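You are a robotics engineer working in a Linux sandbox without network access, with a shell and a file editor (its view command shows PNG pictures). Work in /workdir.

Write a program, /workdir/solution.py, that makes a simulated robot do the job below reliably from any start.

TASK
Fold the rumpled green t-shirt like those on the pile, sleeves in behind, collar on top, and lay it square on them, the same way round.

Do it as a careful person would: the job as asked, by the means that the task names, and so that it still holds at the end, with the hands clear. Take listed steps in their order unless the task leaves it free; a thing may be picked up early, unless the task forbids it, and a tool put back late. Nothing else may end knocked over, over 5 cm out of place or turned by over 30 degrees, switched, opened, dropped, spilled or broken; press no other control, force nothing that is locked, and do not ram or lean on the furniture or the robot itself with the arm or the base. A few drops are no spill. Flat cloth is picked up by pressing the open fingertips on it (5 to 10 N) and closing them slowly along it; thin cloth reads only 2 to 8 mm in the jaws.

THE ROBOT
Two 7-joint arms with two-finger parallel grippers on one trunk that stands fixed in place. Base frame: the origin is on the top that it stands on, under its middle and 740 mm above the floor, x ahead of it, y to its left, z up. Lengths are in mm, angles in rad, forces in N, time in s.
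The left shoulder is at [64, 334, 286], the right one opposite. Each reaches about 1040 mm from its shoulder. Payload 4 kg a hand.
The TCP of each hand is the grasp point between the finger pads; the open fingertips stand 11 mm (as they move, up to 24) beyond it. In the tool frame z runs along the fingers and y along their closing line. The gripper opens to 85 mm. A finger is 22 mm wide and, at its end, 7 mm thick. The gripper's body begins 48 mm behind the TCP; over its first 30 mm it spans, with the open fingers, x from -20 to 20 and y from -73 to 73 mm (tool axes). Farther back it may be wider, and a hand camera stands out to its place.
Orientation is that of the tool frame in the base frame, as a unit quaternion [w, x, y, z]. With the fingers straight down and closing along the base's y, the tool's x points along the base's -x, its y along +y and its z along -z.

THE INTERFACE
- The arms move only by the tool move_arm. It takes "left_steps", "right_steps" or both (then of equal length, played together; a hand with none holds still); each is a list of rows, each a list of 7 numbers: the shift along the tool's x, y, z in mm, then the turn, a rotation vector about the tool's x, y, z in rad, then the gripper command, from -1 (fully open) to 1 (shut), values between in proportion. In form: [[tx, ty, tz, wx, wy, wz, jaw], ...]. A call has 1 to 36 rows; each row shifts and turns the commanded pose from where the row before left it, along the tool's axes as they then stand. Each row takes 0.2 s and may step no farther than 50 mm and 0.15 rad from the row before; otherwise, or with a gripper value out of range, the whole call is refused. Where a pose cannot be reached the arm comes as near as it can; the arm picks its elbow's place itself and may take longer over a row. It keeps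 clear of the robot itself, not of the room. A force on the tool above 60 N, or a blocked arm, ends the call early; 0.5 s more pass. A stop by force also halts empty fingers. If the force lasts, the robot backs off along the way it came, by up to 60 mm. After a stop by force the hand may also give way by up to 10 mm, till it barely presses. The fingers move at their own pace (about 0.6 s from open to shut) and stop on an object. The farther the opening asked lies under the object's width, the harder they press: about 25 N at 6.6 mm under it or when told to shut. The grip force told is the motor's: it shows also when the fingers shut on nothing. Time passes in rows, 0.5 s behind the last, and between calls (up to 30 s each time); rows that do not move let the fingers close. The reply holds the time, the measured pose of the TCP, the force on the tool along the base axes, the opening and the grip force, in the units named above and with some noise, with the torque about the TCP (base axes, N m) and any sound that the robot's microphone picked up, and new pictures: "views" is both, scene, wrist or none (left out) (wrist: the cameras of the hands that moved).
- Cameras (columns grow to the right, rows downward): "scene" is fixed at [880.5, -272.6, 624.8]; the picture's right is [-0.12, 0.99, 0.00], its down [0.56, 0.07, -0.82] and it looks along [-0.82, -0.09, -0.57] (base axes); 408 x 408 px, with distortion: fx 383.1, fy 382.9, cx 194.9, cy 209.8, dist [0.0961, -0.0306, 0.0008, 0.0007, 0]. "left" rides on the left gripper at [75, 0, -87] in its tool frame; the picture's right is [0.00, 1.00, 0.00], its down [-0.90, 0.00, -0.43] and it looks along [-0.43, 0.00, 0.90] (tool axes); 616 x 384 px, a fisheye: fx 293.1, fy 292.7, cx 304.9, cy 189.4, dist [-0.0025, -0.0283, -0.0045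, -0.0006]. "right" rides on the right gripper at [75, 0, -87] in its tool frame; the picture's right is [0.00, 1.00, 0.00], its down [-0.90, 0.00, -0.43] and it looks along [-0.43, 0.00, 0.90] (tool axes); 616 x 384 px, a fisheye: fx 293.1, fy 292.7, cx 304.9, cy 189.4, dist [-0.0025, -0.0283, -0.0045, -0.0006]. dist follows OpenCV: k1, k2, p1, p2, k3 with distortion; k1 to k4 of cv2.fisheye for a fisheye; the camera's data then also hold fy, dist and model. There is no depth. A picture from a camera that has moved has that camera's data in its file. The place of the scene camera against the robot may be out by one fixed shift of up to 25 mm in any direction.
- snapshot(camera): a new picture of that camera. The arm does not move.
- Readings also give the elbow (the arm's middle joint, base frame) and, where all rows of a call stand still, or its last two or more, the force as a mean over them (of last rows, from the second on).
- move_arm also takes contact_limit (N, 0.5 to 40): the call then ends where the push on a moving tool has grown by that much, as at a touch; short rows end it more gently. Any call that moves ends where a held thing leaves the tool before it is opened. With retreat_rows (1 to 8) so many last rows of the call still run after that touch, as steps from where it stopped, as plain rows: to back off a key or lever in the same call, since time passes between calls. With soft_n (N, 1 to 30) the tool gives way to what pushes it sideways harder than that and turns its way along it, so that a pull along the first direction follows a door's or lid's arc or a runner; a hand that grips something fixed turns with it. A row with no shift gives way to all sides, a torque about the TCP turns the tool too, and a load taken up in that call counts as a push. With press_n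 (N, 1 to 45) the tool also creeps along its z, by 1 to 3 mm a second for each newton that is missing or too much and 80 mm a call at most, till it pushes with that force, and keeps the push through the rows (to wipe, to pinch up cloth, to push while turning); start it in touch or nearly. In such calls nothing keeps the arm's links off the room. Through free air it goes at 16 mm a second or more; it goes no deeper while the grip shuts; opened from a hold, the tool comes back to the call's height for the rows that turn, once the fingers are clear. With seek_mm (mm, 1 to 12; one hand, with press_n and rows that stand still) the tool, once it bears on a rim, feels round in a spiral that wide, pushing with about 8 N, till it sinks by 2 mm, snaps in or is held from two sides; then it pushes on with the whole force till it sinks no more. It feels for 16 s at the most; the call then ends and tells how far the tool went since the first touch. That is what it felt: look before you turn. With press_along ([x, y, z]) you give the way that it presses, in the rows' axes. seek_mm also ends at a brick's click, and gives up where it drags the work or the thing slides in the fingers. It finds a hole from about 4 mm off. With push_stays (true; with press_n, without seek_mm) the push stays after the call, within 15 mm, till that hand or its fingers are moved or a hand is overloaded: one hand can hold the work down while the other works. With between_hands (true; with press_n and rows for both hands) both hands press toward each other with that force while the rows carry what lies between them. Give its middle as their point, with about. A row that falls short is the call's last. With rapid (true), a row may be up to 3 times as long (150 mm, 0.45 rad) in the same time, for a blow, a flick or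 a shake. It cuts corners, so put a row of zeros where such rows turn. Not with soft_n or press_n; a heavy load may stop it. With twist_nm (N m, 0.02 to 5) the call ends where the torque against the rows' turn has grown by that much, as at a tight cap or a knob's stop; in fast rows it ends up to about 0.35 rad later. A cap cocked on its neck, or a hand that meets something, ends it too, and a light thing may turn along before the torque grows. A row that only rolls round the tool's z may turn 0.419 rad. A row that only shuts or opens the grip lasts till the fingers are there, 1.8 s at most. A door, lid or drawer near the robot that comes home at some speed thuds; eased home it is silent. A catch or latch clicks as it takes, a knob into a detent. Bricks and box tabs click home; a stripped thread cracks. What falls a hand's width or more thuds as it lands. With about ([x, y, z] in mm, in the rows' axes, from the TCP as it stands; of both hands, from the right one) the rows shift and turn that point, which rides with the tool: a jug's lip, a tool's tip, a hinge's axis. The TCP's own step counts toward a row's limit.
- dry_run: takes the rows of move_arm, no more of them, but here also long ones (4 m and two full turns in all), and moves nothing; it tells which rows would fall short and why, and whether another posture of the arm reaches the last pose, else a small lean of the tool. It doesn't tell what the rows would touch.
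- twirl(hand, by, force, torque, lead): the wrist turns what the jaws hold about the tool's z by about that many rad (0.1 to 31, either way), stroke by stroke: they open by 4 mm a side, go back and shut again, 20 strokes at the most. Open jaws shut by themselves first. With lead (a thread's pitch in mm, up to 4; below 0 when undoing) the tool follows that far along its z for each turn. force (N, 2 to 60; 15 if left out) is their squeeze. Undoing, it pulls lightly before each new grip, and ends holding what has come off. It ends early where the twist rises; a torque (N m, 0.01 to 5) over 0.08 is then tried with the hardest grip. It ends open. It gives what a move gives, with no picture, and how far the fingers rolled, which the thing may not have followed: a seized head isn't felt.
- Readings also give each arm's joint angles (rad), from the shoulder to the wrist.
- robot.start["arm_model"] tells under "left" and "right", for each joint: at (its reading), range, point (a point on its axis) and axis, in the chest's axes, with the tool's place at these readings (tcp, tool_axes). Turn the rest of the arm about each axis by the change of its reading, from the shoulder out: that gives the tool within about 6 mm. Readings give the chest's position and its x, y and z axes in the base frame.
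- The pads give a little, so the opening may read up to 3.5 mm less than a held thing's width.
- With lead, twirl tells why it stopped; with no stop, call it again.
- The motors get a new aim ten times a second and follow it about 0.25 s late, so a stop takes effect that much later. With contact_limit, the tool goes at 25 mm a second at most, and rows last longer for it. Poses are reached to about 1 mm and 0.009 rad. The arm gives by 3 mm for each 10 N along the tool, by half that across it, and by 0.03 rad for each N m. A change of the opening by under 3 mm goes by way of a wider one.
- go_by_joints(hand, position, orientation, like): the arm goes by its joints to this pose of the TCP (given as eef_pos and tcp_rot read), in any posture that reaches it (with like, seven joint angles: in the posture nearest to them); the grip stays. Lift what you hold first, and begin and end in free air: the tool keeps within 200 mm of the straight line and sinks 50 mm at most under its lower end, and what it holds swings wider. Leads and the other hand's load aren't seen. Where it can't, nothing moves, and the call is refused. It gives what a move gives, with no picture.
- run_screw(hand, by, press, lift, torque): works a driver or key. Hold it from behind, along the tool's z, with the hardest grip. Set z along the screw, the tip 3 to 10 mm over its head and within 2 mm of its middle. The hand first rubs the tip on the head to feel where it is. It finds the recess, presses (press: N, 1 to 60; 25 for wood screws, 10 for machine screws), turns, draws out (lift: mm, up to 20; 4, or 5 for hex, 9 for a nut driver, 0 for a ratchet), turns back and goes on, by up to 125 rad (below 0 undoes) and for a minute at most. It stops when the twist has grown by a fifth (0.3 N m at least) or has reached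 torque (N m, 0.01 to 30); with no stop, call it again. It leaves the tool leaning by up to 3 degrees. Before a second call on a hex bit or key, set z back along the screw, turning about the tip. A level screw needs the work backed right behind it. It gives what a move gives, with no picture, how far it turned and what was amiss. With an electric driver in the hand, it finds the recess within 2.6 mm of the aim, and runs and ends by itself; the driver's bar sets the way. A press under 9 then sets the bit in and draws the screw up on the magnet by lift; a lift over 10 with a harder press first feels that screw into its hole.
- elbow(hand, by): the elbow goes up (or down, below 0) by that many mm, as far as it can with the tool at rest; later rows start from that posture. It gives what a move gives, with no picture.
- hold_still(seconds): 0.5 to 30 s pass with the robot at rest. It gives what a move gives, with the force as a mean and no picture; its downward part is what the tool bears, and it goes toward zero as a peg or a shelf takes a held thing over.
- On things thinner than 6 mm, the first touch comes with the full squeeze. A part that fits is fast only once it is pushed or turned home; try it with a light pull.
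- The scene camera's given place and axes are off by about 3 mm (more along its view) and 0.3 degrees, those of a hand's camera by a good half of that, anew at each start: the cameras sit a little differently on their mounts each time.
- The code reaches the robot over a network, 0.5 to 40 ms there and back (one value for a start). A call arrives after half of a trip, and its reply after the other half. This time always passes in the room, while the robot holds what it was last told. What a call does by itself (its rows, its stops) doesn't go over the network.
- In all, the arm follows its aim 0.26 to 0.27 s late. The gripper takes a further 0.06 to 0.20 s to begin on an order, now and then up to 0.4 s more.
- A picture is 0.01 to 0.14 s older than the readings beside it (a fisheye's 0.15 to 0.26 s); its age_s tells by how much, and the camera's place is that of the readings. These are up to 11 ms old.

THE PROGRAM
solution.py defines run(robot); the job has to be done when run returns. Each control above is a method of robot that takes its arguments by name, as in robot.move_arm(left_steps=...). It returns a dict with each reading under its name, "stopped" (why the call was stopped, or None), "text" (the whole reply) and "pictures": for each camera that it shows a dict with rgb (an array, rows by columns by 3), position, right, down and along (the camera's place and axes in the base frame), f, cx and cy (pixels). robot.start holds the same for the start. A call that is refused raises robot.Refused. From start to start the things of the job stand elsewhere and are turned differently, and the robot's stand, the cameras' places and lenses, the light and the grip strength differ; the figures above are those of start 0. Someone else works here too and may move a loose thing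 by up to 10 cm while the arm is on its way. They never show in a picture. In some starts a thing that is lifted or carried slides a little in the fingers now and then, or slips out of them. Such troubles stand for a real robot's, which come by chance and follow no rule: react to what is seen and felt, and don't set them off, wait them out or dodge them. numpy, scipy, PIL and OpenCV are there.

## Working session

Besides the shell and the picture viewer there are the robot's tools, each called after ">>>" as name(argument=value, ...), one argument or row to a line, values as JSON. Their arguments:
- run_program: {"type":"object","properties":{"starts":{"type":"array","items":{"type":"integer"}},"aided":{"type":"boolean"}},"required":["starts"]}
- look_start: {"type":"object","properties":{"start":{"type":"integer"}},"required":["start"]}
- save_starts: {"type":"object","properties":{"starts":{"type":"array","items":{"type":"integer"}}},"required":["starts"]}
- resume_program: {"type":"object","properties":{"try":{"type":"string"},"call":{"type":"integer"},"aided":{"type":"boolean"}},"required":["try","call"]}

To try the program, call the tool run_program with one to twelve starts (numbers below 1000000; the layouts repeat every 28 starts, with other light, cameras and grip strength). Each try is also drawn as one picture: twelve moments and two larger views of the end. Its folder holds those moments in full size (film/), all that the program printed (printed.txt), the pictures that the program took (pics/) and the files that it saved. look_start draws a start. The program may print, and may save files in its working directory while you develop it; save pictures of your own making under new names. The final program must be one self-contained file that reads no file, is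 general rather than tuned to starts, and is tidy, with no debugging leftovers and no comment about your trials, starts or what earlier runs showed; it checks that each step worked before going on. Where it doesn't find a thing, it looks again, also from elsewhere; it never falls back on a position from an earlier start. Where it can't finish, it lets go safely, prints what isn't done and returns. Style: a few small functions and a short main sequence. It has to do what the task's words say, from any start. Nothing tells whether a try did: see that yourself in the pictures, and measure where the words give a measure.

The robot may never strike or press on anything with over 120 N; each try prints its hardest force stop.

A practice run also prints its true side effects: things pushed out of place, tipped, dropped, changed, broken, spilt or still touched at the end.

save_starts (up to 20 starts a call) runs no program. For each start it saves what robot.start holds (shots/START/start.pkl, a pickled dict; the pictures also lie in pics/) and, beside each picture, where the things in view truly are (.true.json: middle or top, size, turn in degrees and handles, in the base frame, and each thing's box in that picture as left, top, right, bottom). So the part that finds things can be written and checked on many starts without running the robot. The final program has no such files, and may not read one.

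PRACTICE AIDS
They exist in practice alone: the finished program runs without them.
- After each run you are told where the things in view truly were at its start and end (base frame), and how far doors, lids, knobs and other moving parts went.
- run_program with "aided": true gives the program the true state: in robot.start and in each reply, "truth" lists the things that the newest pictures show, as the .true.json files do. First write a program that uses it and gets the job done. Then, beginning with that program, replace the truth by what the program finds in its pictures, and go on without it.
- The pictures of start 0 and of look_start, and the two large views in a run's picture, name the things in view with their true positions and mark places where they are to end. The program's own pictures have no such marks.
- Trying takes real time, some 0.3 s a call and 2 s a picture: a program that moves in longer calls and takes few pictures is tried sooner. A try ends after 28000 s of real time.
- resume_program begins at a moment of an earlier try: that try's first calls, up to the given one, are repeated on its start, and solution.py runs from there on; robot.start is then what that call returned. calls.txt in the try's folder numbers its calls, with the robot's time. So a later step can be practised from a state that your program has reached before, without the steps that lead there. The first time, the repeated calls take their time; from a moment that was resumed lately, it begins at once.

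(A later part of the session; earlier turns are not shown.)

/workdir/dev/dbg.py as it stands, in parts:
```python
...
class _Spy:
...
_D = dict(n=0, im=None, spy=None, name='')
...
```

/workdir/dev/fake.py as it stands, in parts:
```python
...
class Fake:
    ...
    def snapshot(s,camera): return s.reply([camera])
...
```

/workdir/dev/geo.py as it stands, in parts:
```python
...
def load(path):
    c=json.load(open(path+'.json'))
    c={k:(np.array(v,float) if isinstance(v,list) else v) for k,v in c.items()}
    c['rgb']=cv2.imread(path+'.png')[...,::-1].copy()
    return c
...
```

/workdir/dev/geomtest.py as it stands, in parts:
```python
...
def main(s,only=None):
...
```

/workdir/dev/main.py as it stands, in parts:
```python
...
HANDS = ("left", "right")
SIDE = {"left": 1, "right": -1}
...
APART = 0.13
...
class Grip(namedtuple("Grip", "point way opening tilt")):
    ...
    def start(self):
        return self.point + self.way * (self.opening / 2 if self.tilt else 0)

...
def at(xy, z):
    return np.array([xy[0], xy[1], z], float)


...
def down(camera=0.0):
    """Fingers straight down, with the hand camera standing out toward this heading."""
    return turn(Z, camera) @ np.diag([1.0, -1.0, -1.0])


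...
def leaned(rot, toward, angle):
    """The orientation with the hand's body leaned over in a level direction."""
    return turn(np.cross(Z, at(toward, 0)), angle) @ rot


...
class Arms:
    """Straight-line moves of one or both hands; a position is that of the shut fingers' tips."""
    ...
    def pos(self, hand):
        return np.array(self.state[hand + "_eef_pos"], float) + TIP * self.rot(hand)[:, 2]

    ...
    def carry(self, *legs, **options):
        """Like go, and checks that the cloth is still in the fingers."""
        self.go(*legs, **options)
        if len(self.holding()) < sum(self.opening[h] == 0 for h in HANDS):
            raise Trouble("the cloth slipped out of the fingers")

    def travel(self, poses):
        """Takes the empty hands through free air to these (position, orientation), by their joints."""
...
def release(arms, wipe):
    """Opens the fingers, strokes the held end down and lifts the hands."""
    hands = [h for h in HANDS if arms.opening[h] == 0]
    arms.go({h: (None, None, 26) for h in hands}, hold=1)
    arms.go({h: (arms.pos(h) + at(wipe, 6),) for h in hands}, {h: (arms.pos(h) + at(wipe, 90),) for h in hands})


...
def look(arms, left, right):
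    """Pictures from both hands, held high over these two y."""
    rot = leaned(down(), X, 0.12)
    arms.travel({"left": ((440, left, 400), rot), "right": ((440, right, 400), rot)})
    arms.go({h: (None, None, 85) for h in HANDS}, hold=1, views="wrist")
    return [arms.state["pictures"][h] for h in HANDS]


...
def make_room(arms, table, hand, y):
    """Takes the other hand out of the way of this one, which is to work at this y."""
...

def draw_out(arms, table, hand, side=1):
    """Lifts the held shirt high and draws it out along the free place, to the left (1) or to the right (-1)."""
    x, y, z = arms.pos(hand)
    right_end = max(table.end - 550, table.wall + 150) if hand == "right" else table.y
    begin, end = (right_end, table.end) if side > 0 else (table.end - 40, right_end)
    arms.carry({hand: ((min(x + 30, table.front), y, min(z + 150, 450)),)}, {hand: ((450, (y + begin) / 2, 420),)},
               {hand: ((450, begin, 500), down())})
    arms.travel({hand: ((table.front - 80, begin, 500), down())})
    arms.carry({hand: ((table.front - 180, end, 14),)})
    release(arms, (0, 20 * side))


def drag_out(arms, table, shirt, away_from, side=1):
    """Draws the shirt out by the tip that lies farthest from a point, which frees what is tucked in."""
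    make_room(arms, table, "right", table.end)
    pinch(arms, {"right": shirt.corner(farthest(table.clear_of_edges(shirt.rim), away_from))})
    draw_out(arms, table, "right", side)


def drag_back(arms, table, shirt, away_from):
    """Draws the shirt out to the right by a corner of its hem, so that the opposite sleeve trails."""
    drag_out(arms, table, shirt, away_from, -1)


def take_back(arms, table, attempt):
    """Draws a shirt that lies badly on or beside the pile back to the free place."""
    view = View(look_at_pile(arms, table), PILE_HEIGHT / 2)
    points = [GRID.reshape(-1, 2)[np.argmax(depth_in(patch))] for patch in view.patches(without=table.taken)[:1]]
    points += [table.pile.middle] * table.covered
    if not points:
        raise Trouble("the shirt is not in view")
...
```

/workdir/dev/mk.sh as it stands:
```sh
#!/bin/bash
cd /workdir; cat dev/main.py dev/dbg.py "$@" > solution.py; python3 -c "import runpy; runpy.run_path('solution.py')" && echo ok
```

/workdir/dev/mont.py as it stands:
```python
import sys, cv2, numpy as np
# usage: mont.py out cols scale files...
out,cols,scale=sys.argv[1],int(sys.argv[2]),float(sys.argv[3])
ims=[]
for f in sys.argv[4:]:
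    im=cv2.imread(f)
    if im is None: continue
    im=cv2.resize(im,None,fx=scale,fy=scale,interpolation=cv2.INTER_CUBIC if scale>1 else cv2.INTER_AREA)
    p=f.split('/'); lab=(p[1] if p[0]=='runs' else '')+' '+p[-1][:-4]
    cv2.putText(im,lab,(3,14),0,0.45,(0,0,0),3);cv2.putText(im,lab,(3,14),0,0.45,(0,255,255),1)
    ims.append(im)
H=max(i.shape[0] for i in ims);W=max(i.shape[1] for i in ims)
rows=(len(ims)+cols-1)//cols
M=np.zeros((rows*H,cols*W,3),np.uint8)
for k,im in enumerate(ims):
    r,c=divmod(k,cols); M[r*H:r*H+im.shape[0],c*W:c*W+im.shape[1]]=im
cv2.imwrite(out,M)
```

View /tmp/ends.png

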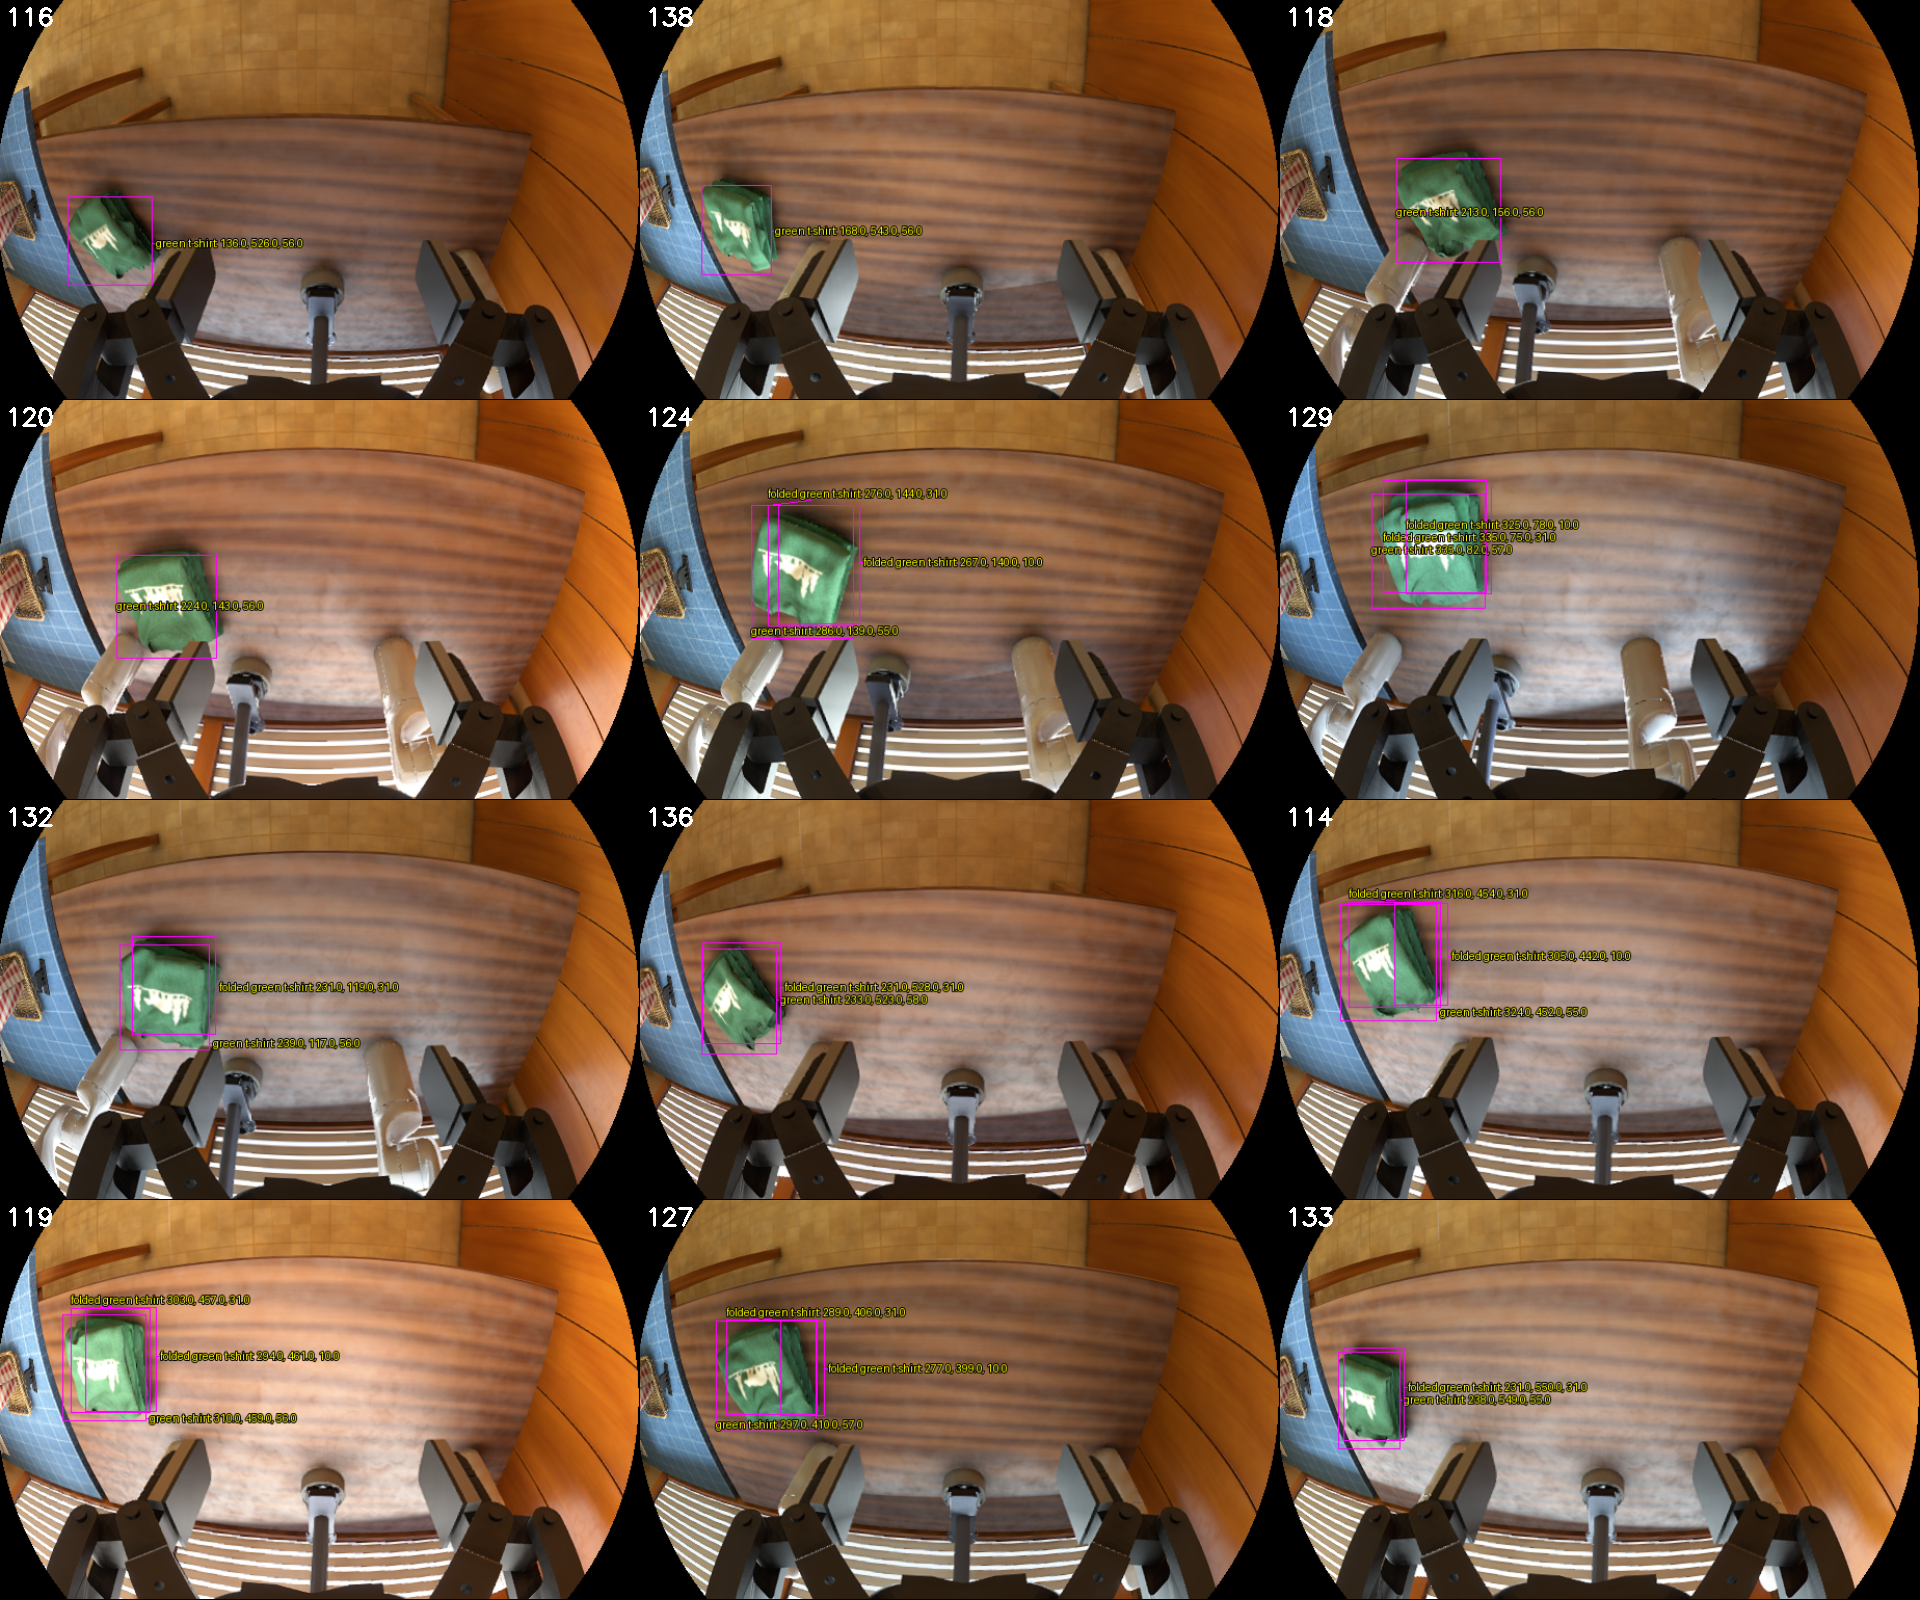

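```bash
cd /workdir; python3 - <<'E'
import cv2,glob,numpy as np
order=[116,138,118,120,124,129,132,136,114,119,127,133]
t=[]
for s in order:
    im=cv2.imread(f'runs/036_start{s}/film.png')[600:,640:].copy()
    b,g,r=[im[...,i].astype(int) for i in range(3)]
    m=(g>r+15)&(g>b+8); ys,xs=np.nonzero(m); cy,cx=int(np.median(ys)),int(np.median(xs))
    c=cv2.resize(im[cy-75:cy+75,max(cx-75,0):max(cx-75,0)+150],None,fx=3.2,fy=3.2,interpolation=cv2.INTER_CUBIC)
    cv2.putText(c,str(s),(5,25),0,0.8,(255,255,255),2); t.append(c)
cv2.imwrite('/tmp/ends2.png',np.vstack([np.hstack(t[i:i+4]) for i in range(0,12,4)]))
E
for L in 4 26 6 8 12 21; do echo layout $L; for r in runs/0[23]*_start*; do s=${r##*start}; if [ $((s%28)) = $L ]; then echo -n "  $r "; grep -h -m1 "_pile" $r/printed.txt | cut -c1-120; echo; fi; done | grep pile; done; grep -l "folded" shots/{4,26,6,8}/pics/*.true.json 2>/dev/null
```

```text
layout 4
  runs/024_start4 [call 4] v01_pile.png pile [142.7 513.6] out 20.5 [214.3 188.6]
  runs/028_start32 [7] v02_pile [144.4 516.8] out 21.1 [187.2 220.8] print [164.7 518.2] 2640
  runs/029_start60 [7] v02_pile [142.8 518.1] out 20.7 [183.6 216.7] print [161.8 521.2] 4548
  runs/030_start88 [7] v02_pile [142.3 517. ] out 21.1 [186.8 218.5] print [161.7 518.9] 4128
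layout 26
  runs/024_start26 [call 4] v01_pile.png pile [182.8 529.6] out -17.0 [187.3 210.6]
  runs/029_start54 [7] v02_pile [170.4 539.8] out -13.1 [179.5 223.7] print [185.8 524.9] 4644
  runs/033_start82 [7] v02_pile [170.9 541.5] out -14.0 [178.  221.2] print [186.4 527.4] 4236
layout 6
  runs/020_start6 [call 4] v01_pile.png pile [224.8 148.2] out 8.8 [218.6 199.5]
  runs/028_start34 [4] v01_pile [225.3 150.7] out 8.6 [202.  220.1] print [245.8 154.8] 4468
  runs/029_start62 [4] v01_pile [223.  146.2] out 8.3 [198.6 216.7] print [242.5 151.6] 5048
layout 8
  runs/033_start36 [4] v01_pile [228.  136.5] out 4.4 [198.  216.7] print [248.9 137.6] 4672
layout 12
  runs/021_start12 [call 4] v01_pile.png pile [287.6 140.2] out -26.6 [196.8 226.3]
  runs/025_start40 [4] v01_pile [286. 141.] out -26.6 [196.8 220.9] print [300.7 120.2] 3944
  runs/027_start40 [4] v01_pile [286. 141.] out -26.6 [196.8 220.9] print [300.7 120.2] 3944
  runs/033_start68 [4] v01_pile [286.9 141.2] out -25.5 [197. 224.] print [298.  122.3] 4616
layout 21
  runs/024_start21 [call 4] v01_pile.png pile [246.9 540.7] out -15.3 [181.9 210.5]
  runs/028_start49 [4] v01_pile [252.6 539.4] out -14.0 [185.3 209.1] print [263.3 528. ] 3052
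  runs/034_start77 [4] v01_pile [246.8 541.4] out -14.3 [184.8 219.4] print [263.3 529.6] 4004
shots/8/pics/000_left.true.json
shots/8/pics/000_right.true.json
shots/8/pics/000_scene.true.json
```

View /tmp/ends2.png

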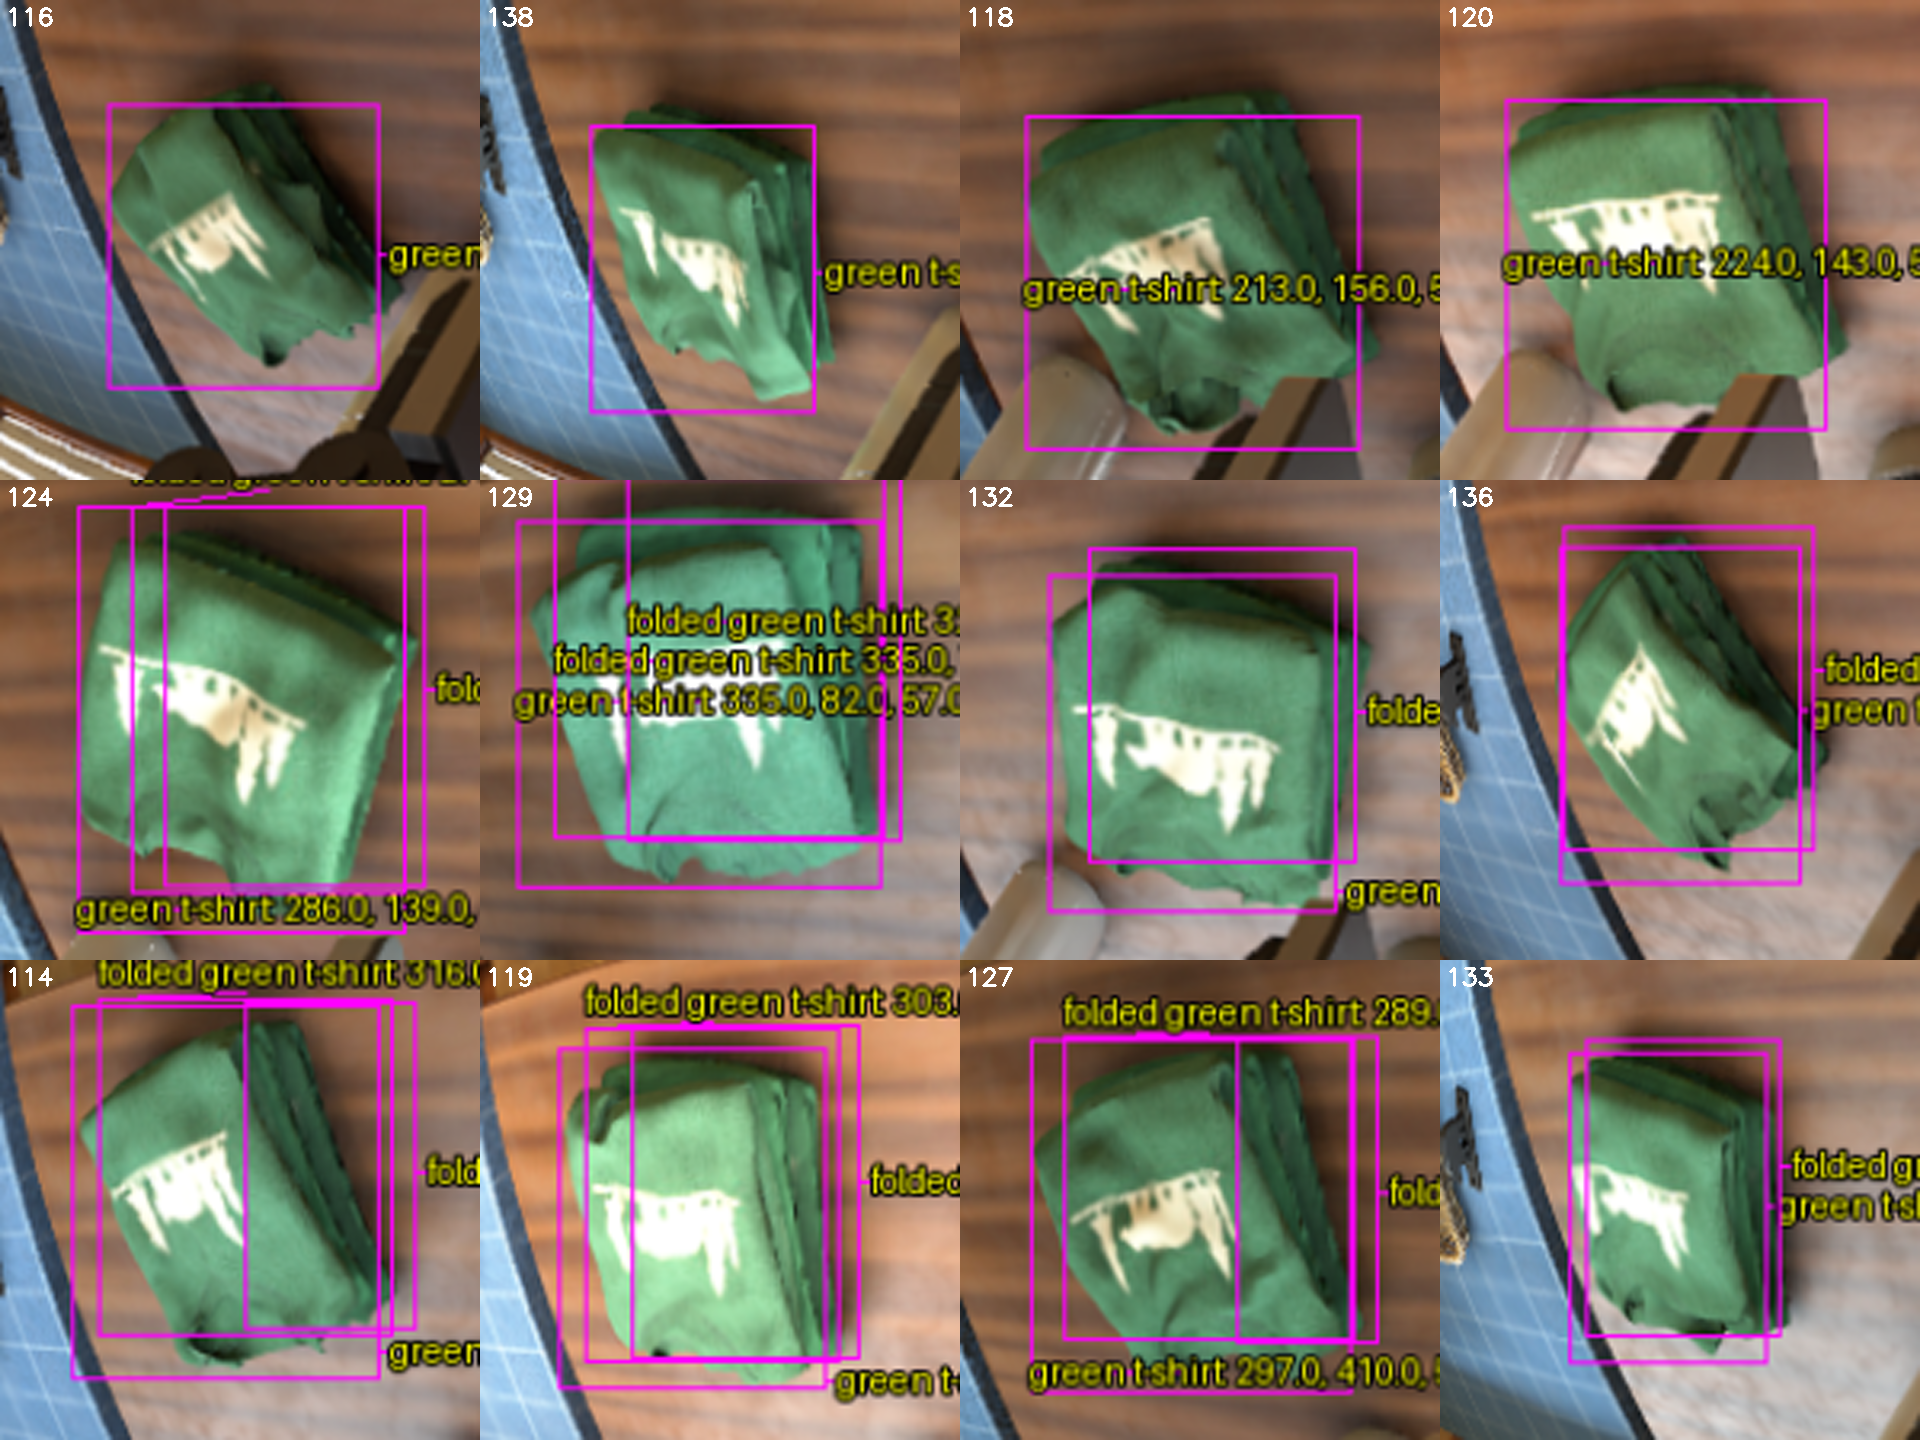

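View /workdir/runs/036_start120/film.png

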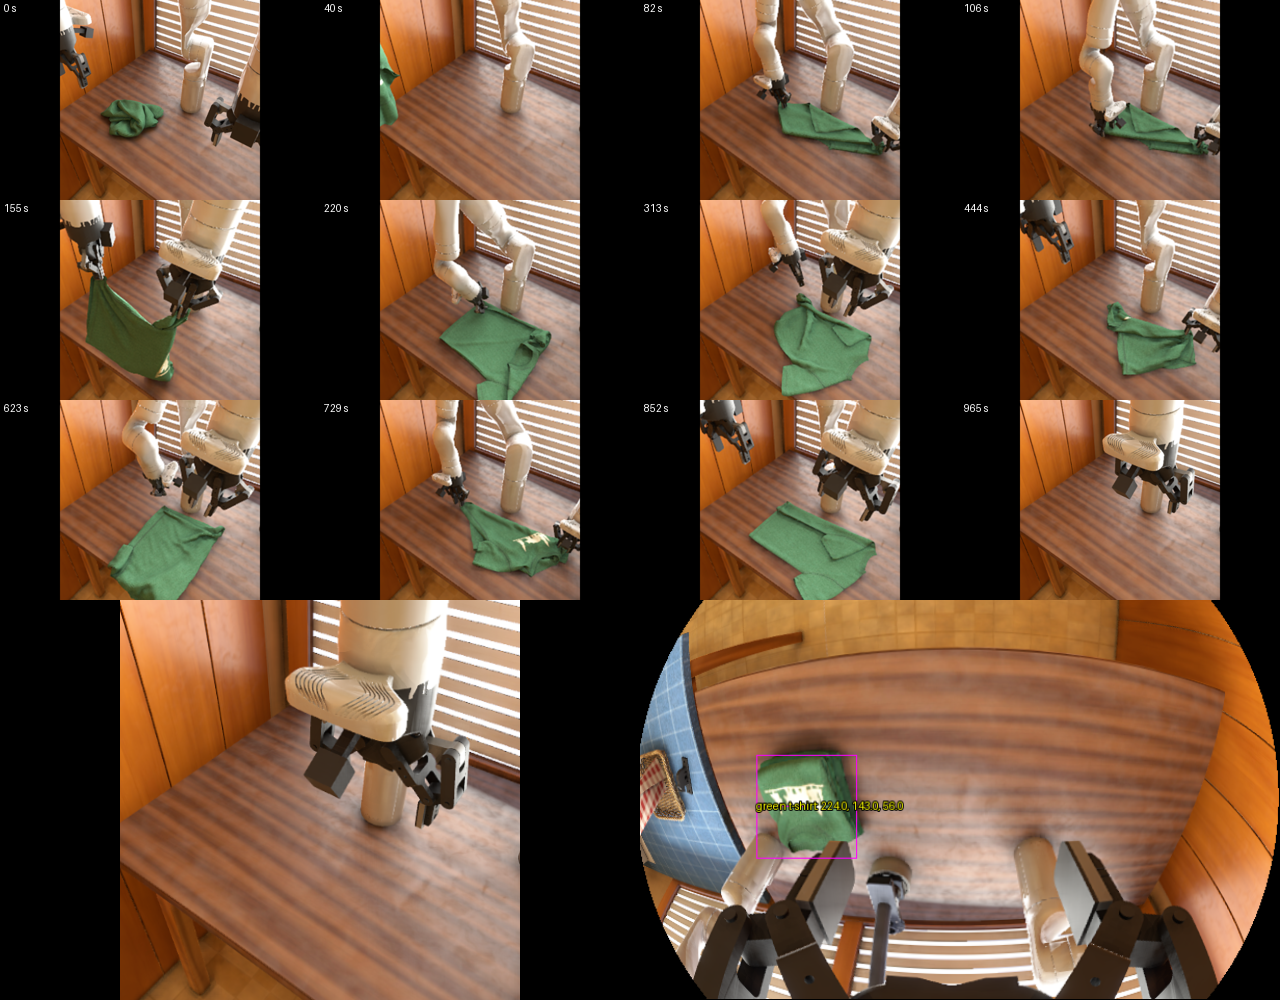

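View /workdir/runs/036_start133/film.png

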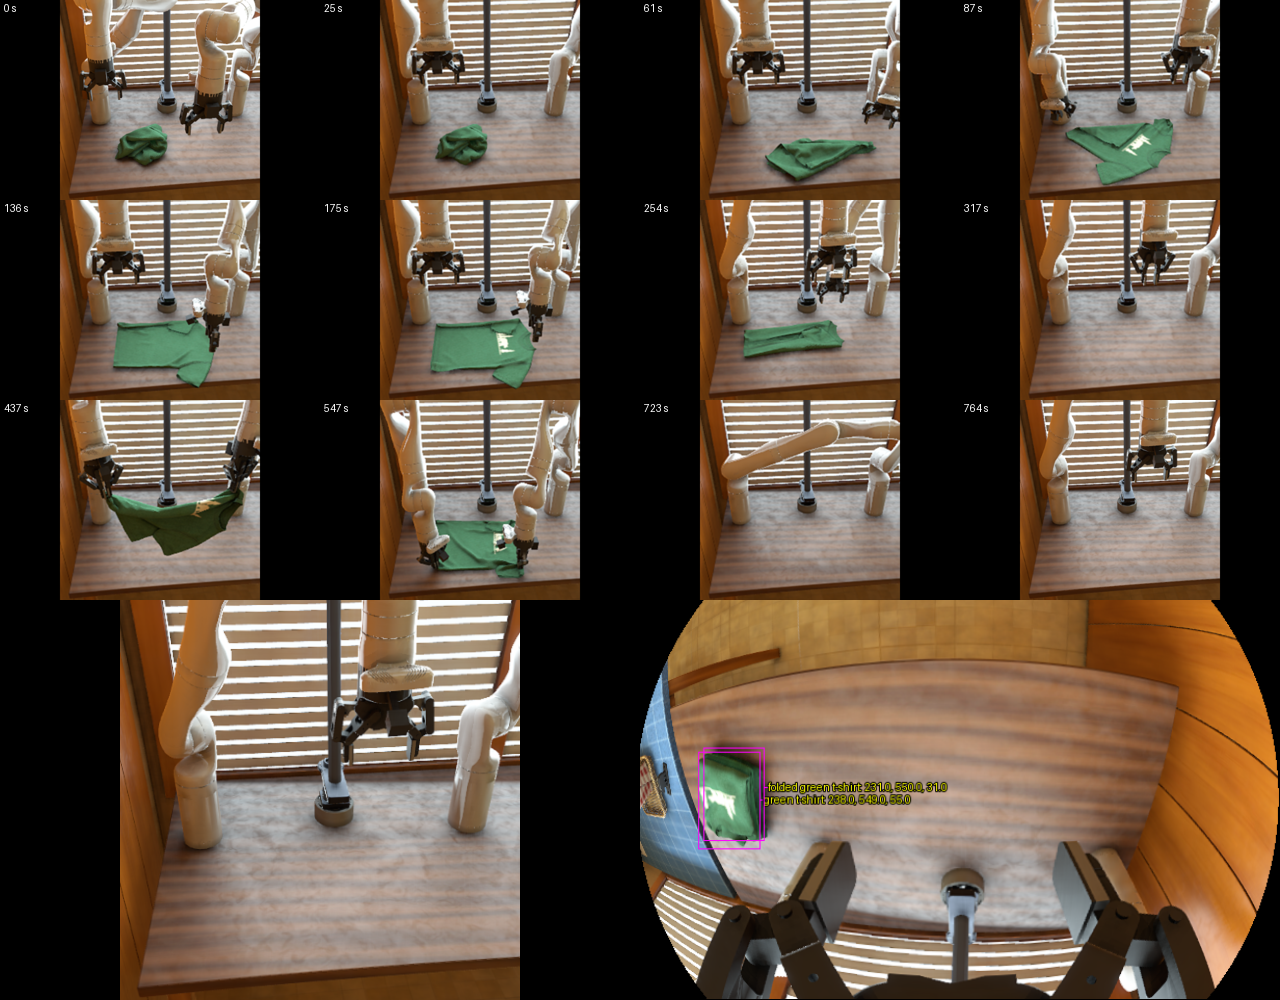

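```bash
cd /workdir
for s in 124 129 132 118; do echo $s $(sed -n 11,25p runs/036_start$s/calls.txt | awk '{if(p)printf "%s:%.1f ",$1,$2-p; p=$2}'); done
python3 -c "
import json
for t in json.load(open('shots/8/pics/000_left.true.json')): print(t)" 2>/dev/null | cut -c1-200
cat > solution.py <<'E'
def run(robot):
    s = robot.hold_still(seconds=1)
    print(s["text"])
    for c in ("scene", "left", "right"):
        robot.snapshot(camera=c)
E
```

```text
124 12:4.4 13:1.2 14:4.0 15:1.2 16:1.2 17:4.8 18:3.4 19:1.6 20:4.7 21:2.9 22:1.4 23:4.3 24:1.3 25:1.6
129 12:4.1 13:1.8 14:3.7 15:1.2 16:1.3 17:4.8 18:3.3 19:1.4 20:5.6 21:3.6 22:1.1 23:3.2 24:2.7 25:3.7
132 12:4.8 13:2.1 14:4.6 15:2.0 16:1.2 17:4.8 18:3.4 19:1.5 20:5.7 21:3.7 22:1.4 23:3.1 24:2.8 25:3.8
118 12:4.2 13:2.1 14:4.7 15:2.0 16:1.1 17:4.8 18:3.3 19:1.5 20:5.9 21:3.9 22:1.1 23:3.2 24:2.6 25:3.4
time_s
things
```

>>> resume_program(
  try="036_start124",
  call=19,
)

```text
start 124: the program ran to its end; ended at 59 s after 4 calls; force stops 0; side effects: bear tee is still touched; picture: runs/037_start124/film.png
truly, at the start (base frame, mm): green t-shirt middle [280.0, -474.0, 26.0]; folded green t-shirt middle [276.0, 144.0, 31.0], turned 65.0 degrees; folded green t-shirt middle [267.0, 140.0, 10.0], turned 62.0 degrees
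truly, at the end (base frame, mm): green t-shirt middle [452.0, -482.0, 181.0]
clock: 59.0
left_eef_pos: [440.1, -134.1, 423.9]
left_tcp_rot: [0.078, 0.997, -0.005, 0.002]
left_ft_force: [-0.2, 0.5, -0.8]
left_mean force: [0.03, -0.04, -0.04]
left_moment: [0.04, 0.02, -0.01]
left_gripper_width: 85.4
left_grip_force: 0.1
left_joint angles: [0.824, 0.709, -0.019, 0.456, -0.093, 1.857, -0.86]
left_elbow: [251.1, 131.6, 602.5]
right_eef_pos: [443.2, -437.7, 423.4]
right_tcp_rot: [0.002, 0.998, 0.0, -0.06]
right_ft_force: [-0.5, 0.2, -0.5]
right_mean force: [0.21, 0.04, -0.74]
right_moment: [0.0, 0.02, 0.02]
right_gripper_width: 85.0
right_grip_force: 0.0
right_joint angles: [-0.279, 0.295, -0.042, 1.141, 0.045, 1.822, 0.248]
right_elbow: [175.6, -366.0, 686.7]
chest position: [0.1, 0.1, 285.8]
chest axes: [[1.0, 0.0, 0.0], [0.0, 1.0, 0.0], [0.0, 0.0, 1.0]]
```

```bash
cd /workdir; cp dev/main_036.py solution.py; ls runs/037_start124/pics runs/037_start124/film; python3 - <<'E'
import cv2,glob,numpy as np
fs=sorted(glob.glob('runs/037_start124/pics/*.png'))[-3:]
ims={f.split('_')[-1][:-4]:cv2.imread(f) for f in fs}
a=cv2.resize(ims['scene'],(1152,1152),interpolation=cv2.INTER_CUBIC)
b=np.vstack([cv2.resize(ims[h],None,fx=1.5,fy=1.5,interpolation=cv2.INTER_CUBIC) for h in ('left','right')])
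cv2.imwrite('/tmp/snag.png',np.hstack([a,b]))
E
```

```text
runs/037_start124/film:
00_0s.png
01_8s.png
02_13s.png
03_20s.png
04_26s.png
05_31s.png
06_39s.png
07_45s.png
08_53s.png
09_59s.png
10_59s.png
11_59s.png

runs/037_start124/pics:
028_left.json
028_left.png
028_right.json
028_right.png
031_scene.json
031_scene.png
032_left.json
032_left.png
033_right.json
033_right.png
```

View /tmp/snag.png

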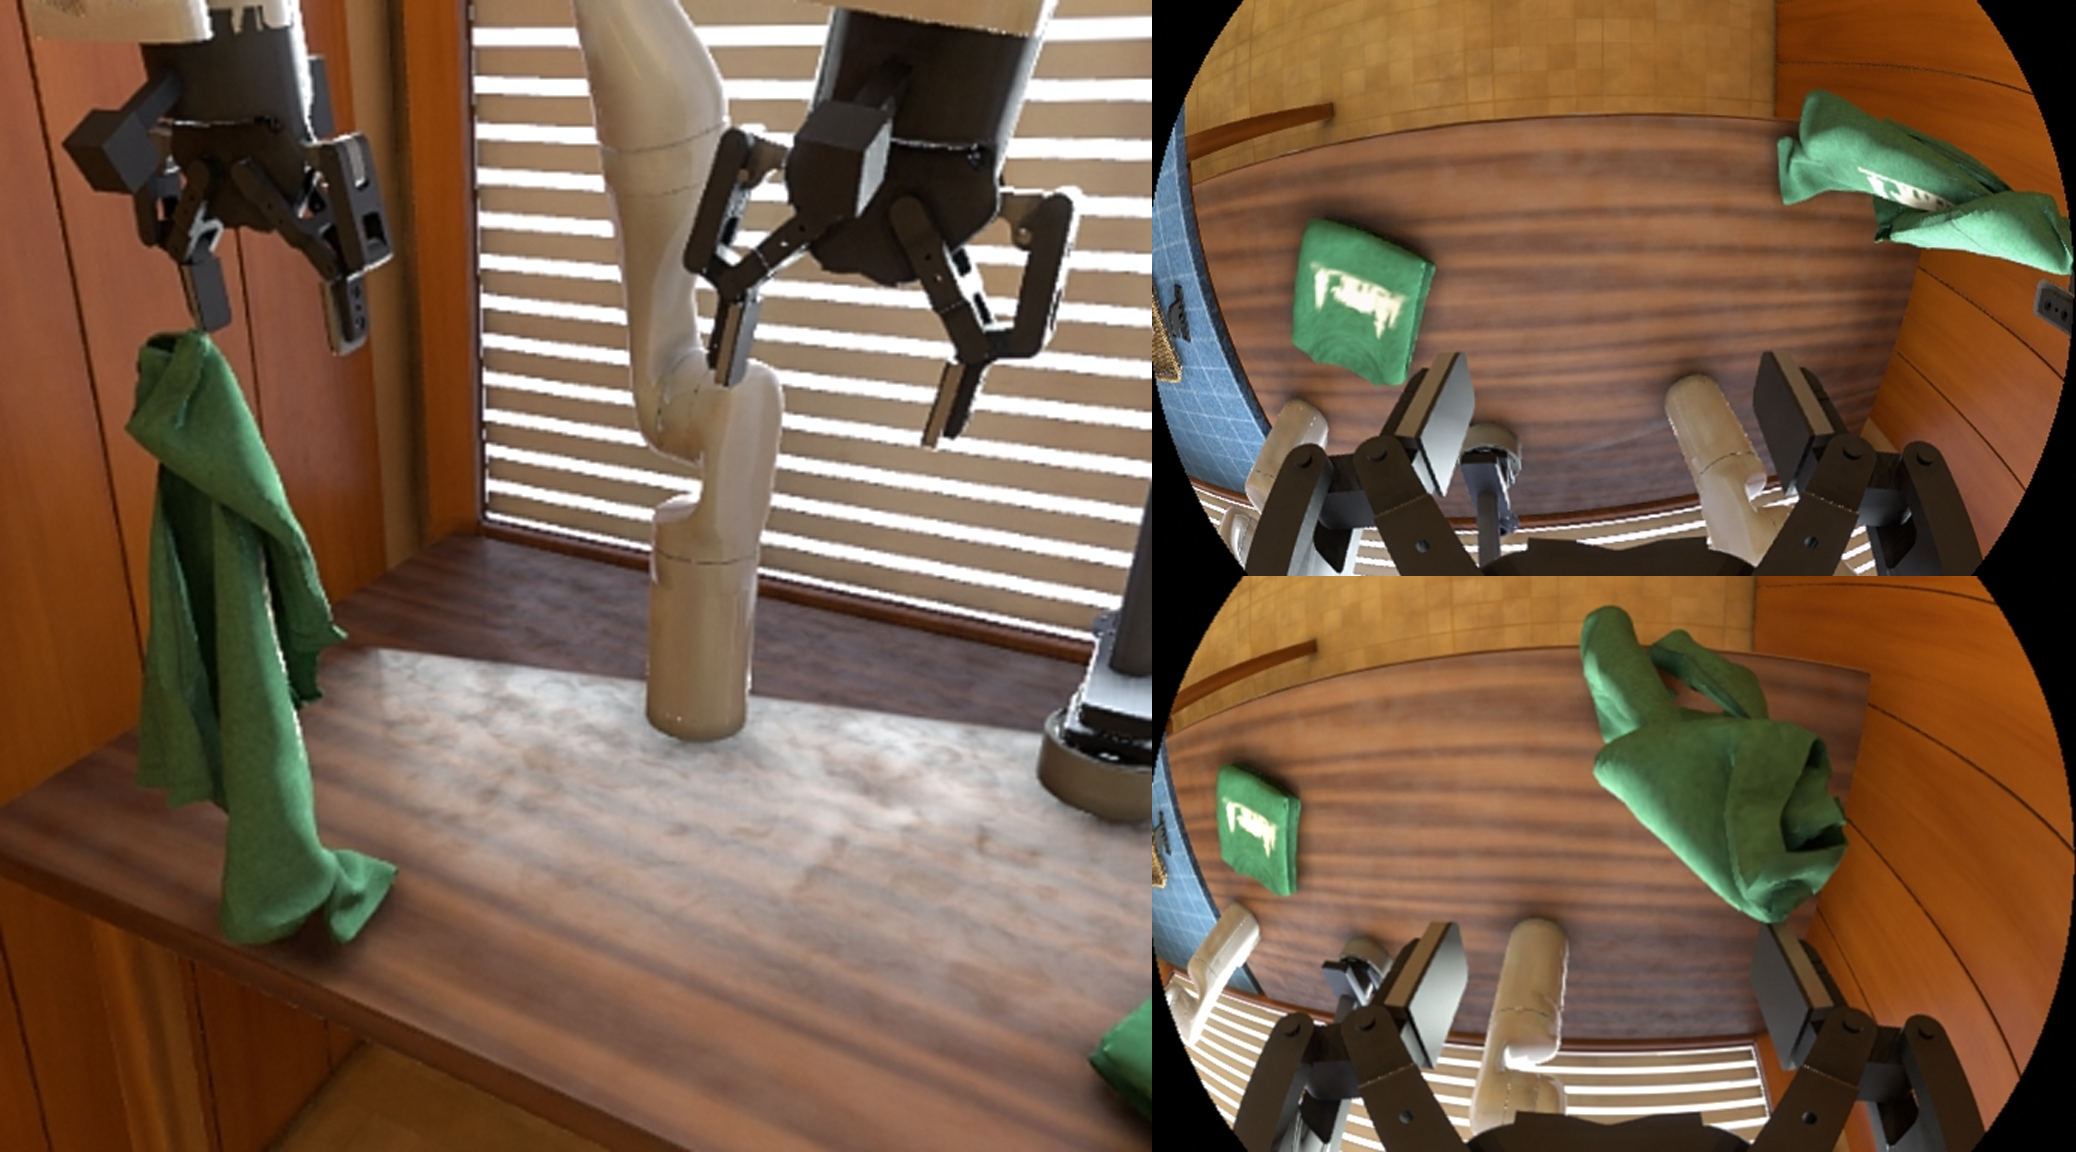

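```bash
cd /workdir; python3 - <<'E'
s=open('dev/main.py').read()
def rep(a,b):
    global s
    assert s.count(a)==1,(a,s.count(a))
    s=s.replace(a,b)
rep('''def draw_out(arms, table, hand, side=1):
    """Lifts the held shirt high and draws it out along the free place, to the left (1) or to the right (-1)."""
''','''def trail(arms, table, hand, side):
    """Lifts the shirt high and trails it along the free place, to the left (1) or to the right (-1)."""
''')
rep('''    arms.carry({hand: ((table.front - 180, end, 14),)})
    release(arms, (0, 20 * side))
''','''    arms.carry({hand: ((table.front - 180, end, 14),)})


def draw_out(arms, table, hand, side=1):
    """Draws the held shirt out on the free place and lets it go."""
    trail(arms, table, hand, side)
    release(arms, (0, 20 * side))


def pull_free(arms, table, hand):
    """Lays down a shirt that clings to this open hand, pins it with the other one and pulls away."""
    other = HANDS[1 - HANDS.index(hand)]
    make_room(arms, table, hand, table.end if hand == "right" else table.y)
    arms.go({h: (None, None, 20) for h in HANDS}, hold=1)
    trail(arms, table, hand, SIDE[hand])
    pin = arms.pos(hand) + (35, -200 * SIDE[hand], 0)
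    arms.travel({other: (at(pin, 110), leaned(down(), SIDE[other] * Y, APART))})
    arms.go({other: (at(pin, 20),), "step": 30})
    arms.go({other: (None,)}, hold=8, press_n=10, push_stays=True)
    arms.go({hand: (arms.pos(hand) + 300 * Z,), "step": 20})
    arms.go({other: (at(pin, 110),)})
''')
open('dev/main.py','w').write(s)
E
cat > dev/t_snag.py <<'E'

def run(robot):
    spy = _D['spy'] = _Spy(robot); arms = Arms(spy)
    print({k: v for k, v in robot.start.items() if 'force' in k})
    class T: front, wall, near, end, y = 487., -770., 137., -66., -286.
    def f(tag):
        s = robot.hold_still(seconds=1); print(tag, s['left_mean force'], s['right_mean force']); robot.snapshot(camera='scene')
    go = arms.go
    def go2(*a, **k):
        k.setdefault('views', 'scene'); go(*a, **k)
    arms.go = go2
    try:
        pull_free(arms, T, 'right')
    except Trouble as t: print('T', t)
    look(arms, T.y + 150, T.y - 150); print({k: v for k, v in arms.state.items() if 'mean' in k}); f('after')
    for i in range(6):
        go({h: (None,) for h in HANDS}, hold=[1, 4][i % 2]); print(i % 2, arms.state['left_mean force'], arms.state['right_mean force'])
E
dev/mk.sh dev/t_snag.py
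```

```text
ok
```

>>> resume_program(
  try="036_start124",
  call=19,
)

```text
start 124: the program ran to its end; ended at 100 s after 21 calls; force stops 0; side effects: none; picture: runs/038_start124/film.png
truly, at the start (base frame, mm): green t-shirt middle [280.0, -474.0, 26.0]; folded green t-shirt middle [276.0, 144.0, 31.0], turned 65.0 degrees; folded green t-shirt middle [267.0, 140.0, 10.0], turned 62.0 degrees
truly, at the end (base frame, mm): green t-shirt middle [343.0, -467.0, 12.0]
{'left_ft_force': [-0.3, -0.4, -0.8], 'left_mean force': [-0.01, 0.05, 0.19], 'left_grip_force': 0.0, 'right_ft_force': [0.4, 0.2, 0.9], 'right_mean force': [-0.01, 0.06, -0.75], 'right_grip_force': 0.1}
{'left_mean force': [-0.03, 0.16, 0.07], 'right_mean force': [0.09, -0.09, 0.19]}
after [-0.17, 0.27, -0.2] [0.11, 0.08, 0.15]
0 [-0.01, 0.11, -0.03] [0.26, 0.19, -0.47]
1 [0.17, 0.17, -0.16] [-0.05, 0.12, -0.03]
0 [0.13, -0.15, 0.15] [0.26, -0.23, -0.23]
1 [-0.03, -0.08, 0.11] [0.02, -0.04, 0.05]
0 [-0.23, 0.04, 0.05] [-0.03, 0.27, 0.02]
1 [-0.17, 0.18, 0.13] [-0.22, -0.16, 0.06]
```

```bash
cd /workdir; cp dev/main_036.py solution.py; cut -c1-200 runs/038_start124/moves.txt | head -14; python3 dev/mont.py /tmp/m1.png 5 0.95 runs/038_start124/pics/*scene.png
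```

```text
1 go_by 0 rt9 t60.7  l [463 211 424] w85.4 F[-0.5 -0.7  0.4] q[ 0.3  0.3 -0.   1.2  0.   1.7  0. ] e[168 302 692]
2 move_ 2 rt7 t62.2  l [463 211 424] w19.5 F[0.2 0.1 0.8] q[ 0.3  0.3 -0.   1.2  0.   1.7  0. ] e[168 302 692] r [ 443 -438  424] w19.6 F[-0.9  0.  -0.7] q[-0.3  0.3 -0.   1.1  0.   1.8  0.2] e[ 176 -
3 move_ 11 rt16 t65.8  r [ 447 -110  521] w19.6 F[-0.4  0.1 -0.9] q[ 0.4  0.3 -0.2  0.8  0.1  1.9 -0.6] e[ 177 -286  688]
4 go_by 0 rt7 t67.7  r [ 405 -107  524] w19.6 F[ 0.4  0.2 -1.3] q[ 0.6  0.2 -0.   0.9  0.   1.9 -0.6] e[ 138 -287  696]
5 move_ 16 rt20 t71.6  r [ 310 -617   40] w19.6 F[-1.   0.5 -0.1] q[-0.6  0.6  0.3  2.1 -0.4  0.5  1.3] e[ 259 -474  627]
6 go_by 0 rt23 t75.7  l [ 343 -410  133] w19.5 F[ 0.5 -0.2  0.1] q[ 1.2  1.2  0.   0.4 -0.1  1.3 -1.2] e[212 -32 433]
7 move_ 3 rt7 t77.0  l [ 344 -412   43] w19.5 F[-0.2 -0.2 -1. ] q[ 1.2  1.3 -0.   0.4 -0.1  1.2 -1.2] e[219 -44 391]
8 move_ 9 rt18 t79.4  l [ 346 -419   31] w19.5 F[-1.4  2.9  8.9] q[ 1.2  1.4  0.   0.3 -0.1  1.2 -1.2] e[222 -51 368]
9 move_ 15 rt42 t82.9  r [ 311 -619  340] w19.6 F[-0.3 -0.2 -1.1] q[-0.4  0.2  0.5  1.6 -0.1  1.4  1. ] e[ 129 -370  700]
10 move_ 3 rt8 t84.2  l [ 341 -406  121] w19.5 F[-0.6 -0.2 -1.2] q[ 1.2  1.2  0.   0.4 -0.1  1.3 -1.2] e[213 -35 430]
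11 go_by 0 rt2 t86.6  l [ 440 -132  425] w19.5 F[-0.4  1.5  1. ] q[ 0.8  0.7 -0.   0.5 -0.1  1.8 -0.9] e[248 141 609]
12 go_by 0 rt2 t89.4  r [ 443 -435  424] w19.6 F[-0.4  0.4  0. ] q[-0.2  0.3  0.   1.1  0.   1.8  0.3] e[ 177 -365  687]
13 move_ 2 rt4 t90.9  l [ 440 -133  424] w85.4 F[ 0.8 -0.4  0. ] q[ 0.8  0.7 -0.   0.5 -0.1  1.9 -0.9] e[249 133 609] r [ 443 -436  424] w85.1 F[ 0.1 -0.1  0.3] q[-0.2  0.3  0.   1.1  0.   1.8  0.3] e
14 move_ 2 rt1 t93.4  l [ 440 -133  424] w85.4 F[0.2 0.4 0. ] q[ 0.8  0.7 -0.   0.5 -0.1  1.9 -0.9] e[249 133 609] r [ 443 -436  424] w85.1 F[ 0.1  0.8 -0.7] q[-0.2  0.3  0.   1.1  0.   1.8  0.3] e[ 1
```

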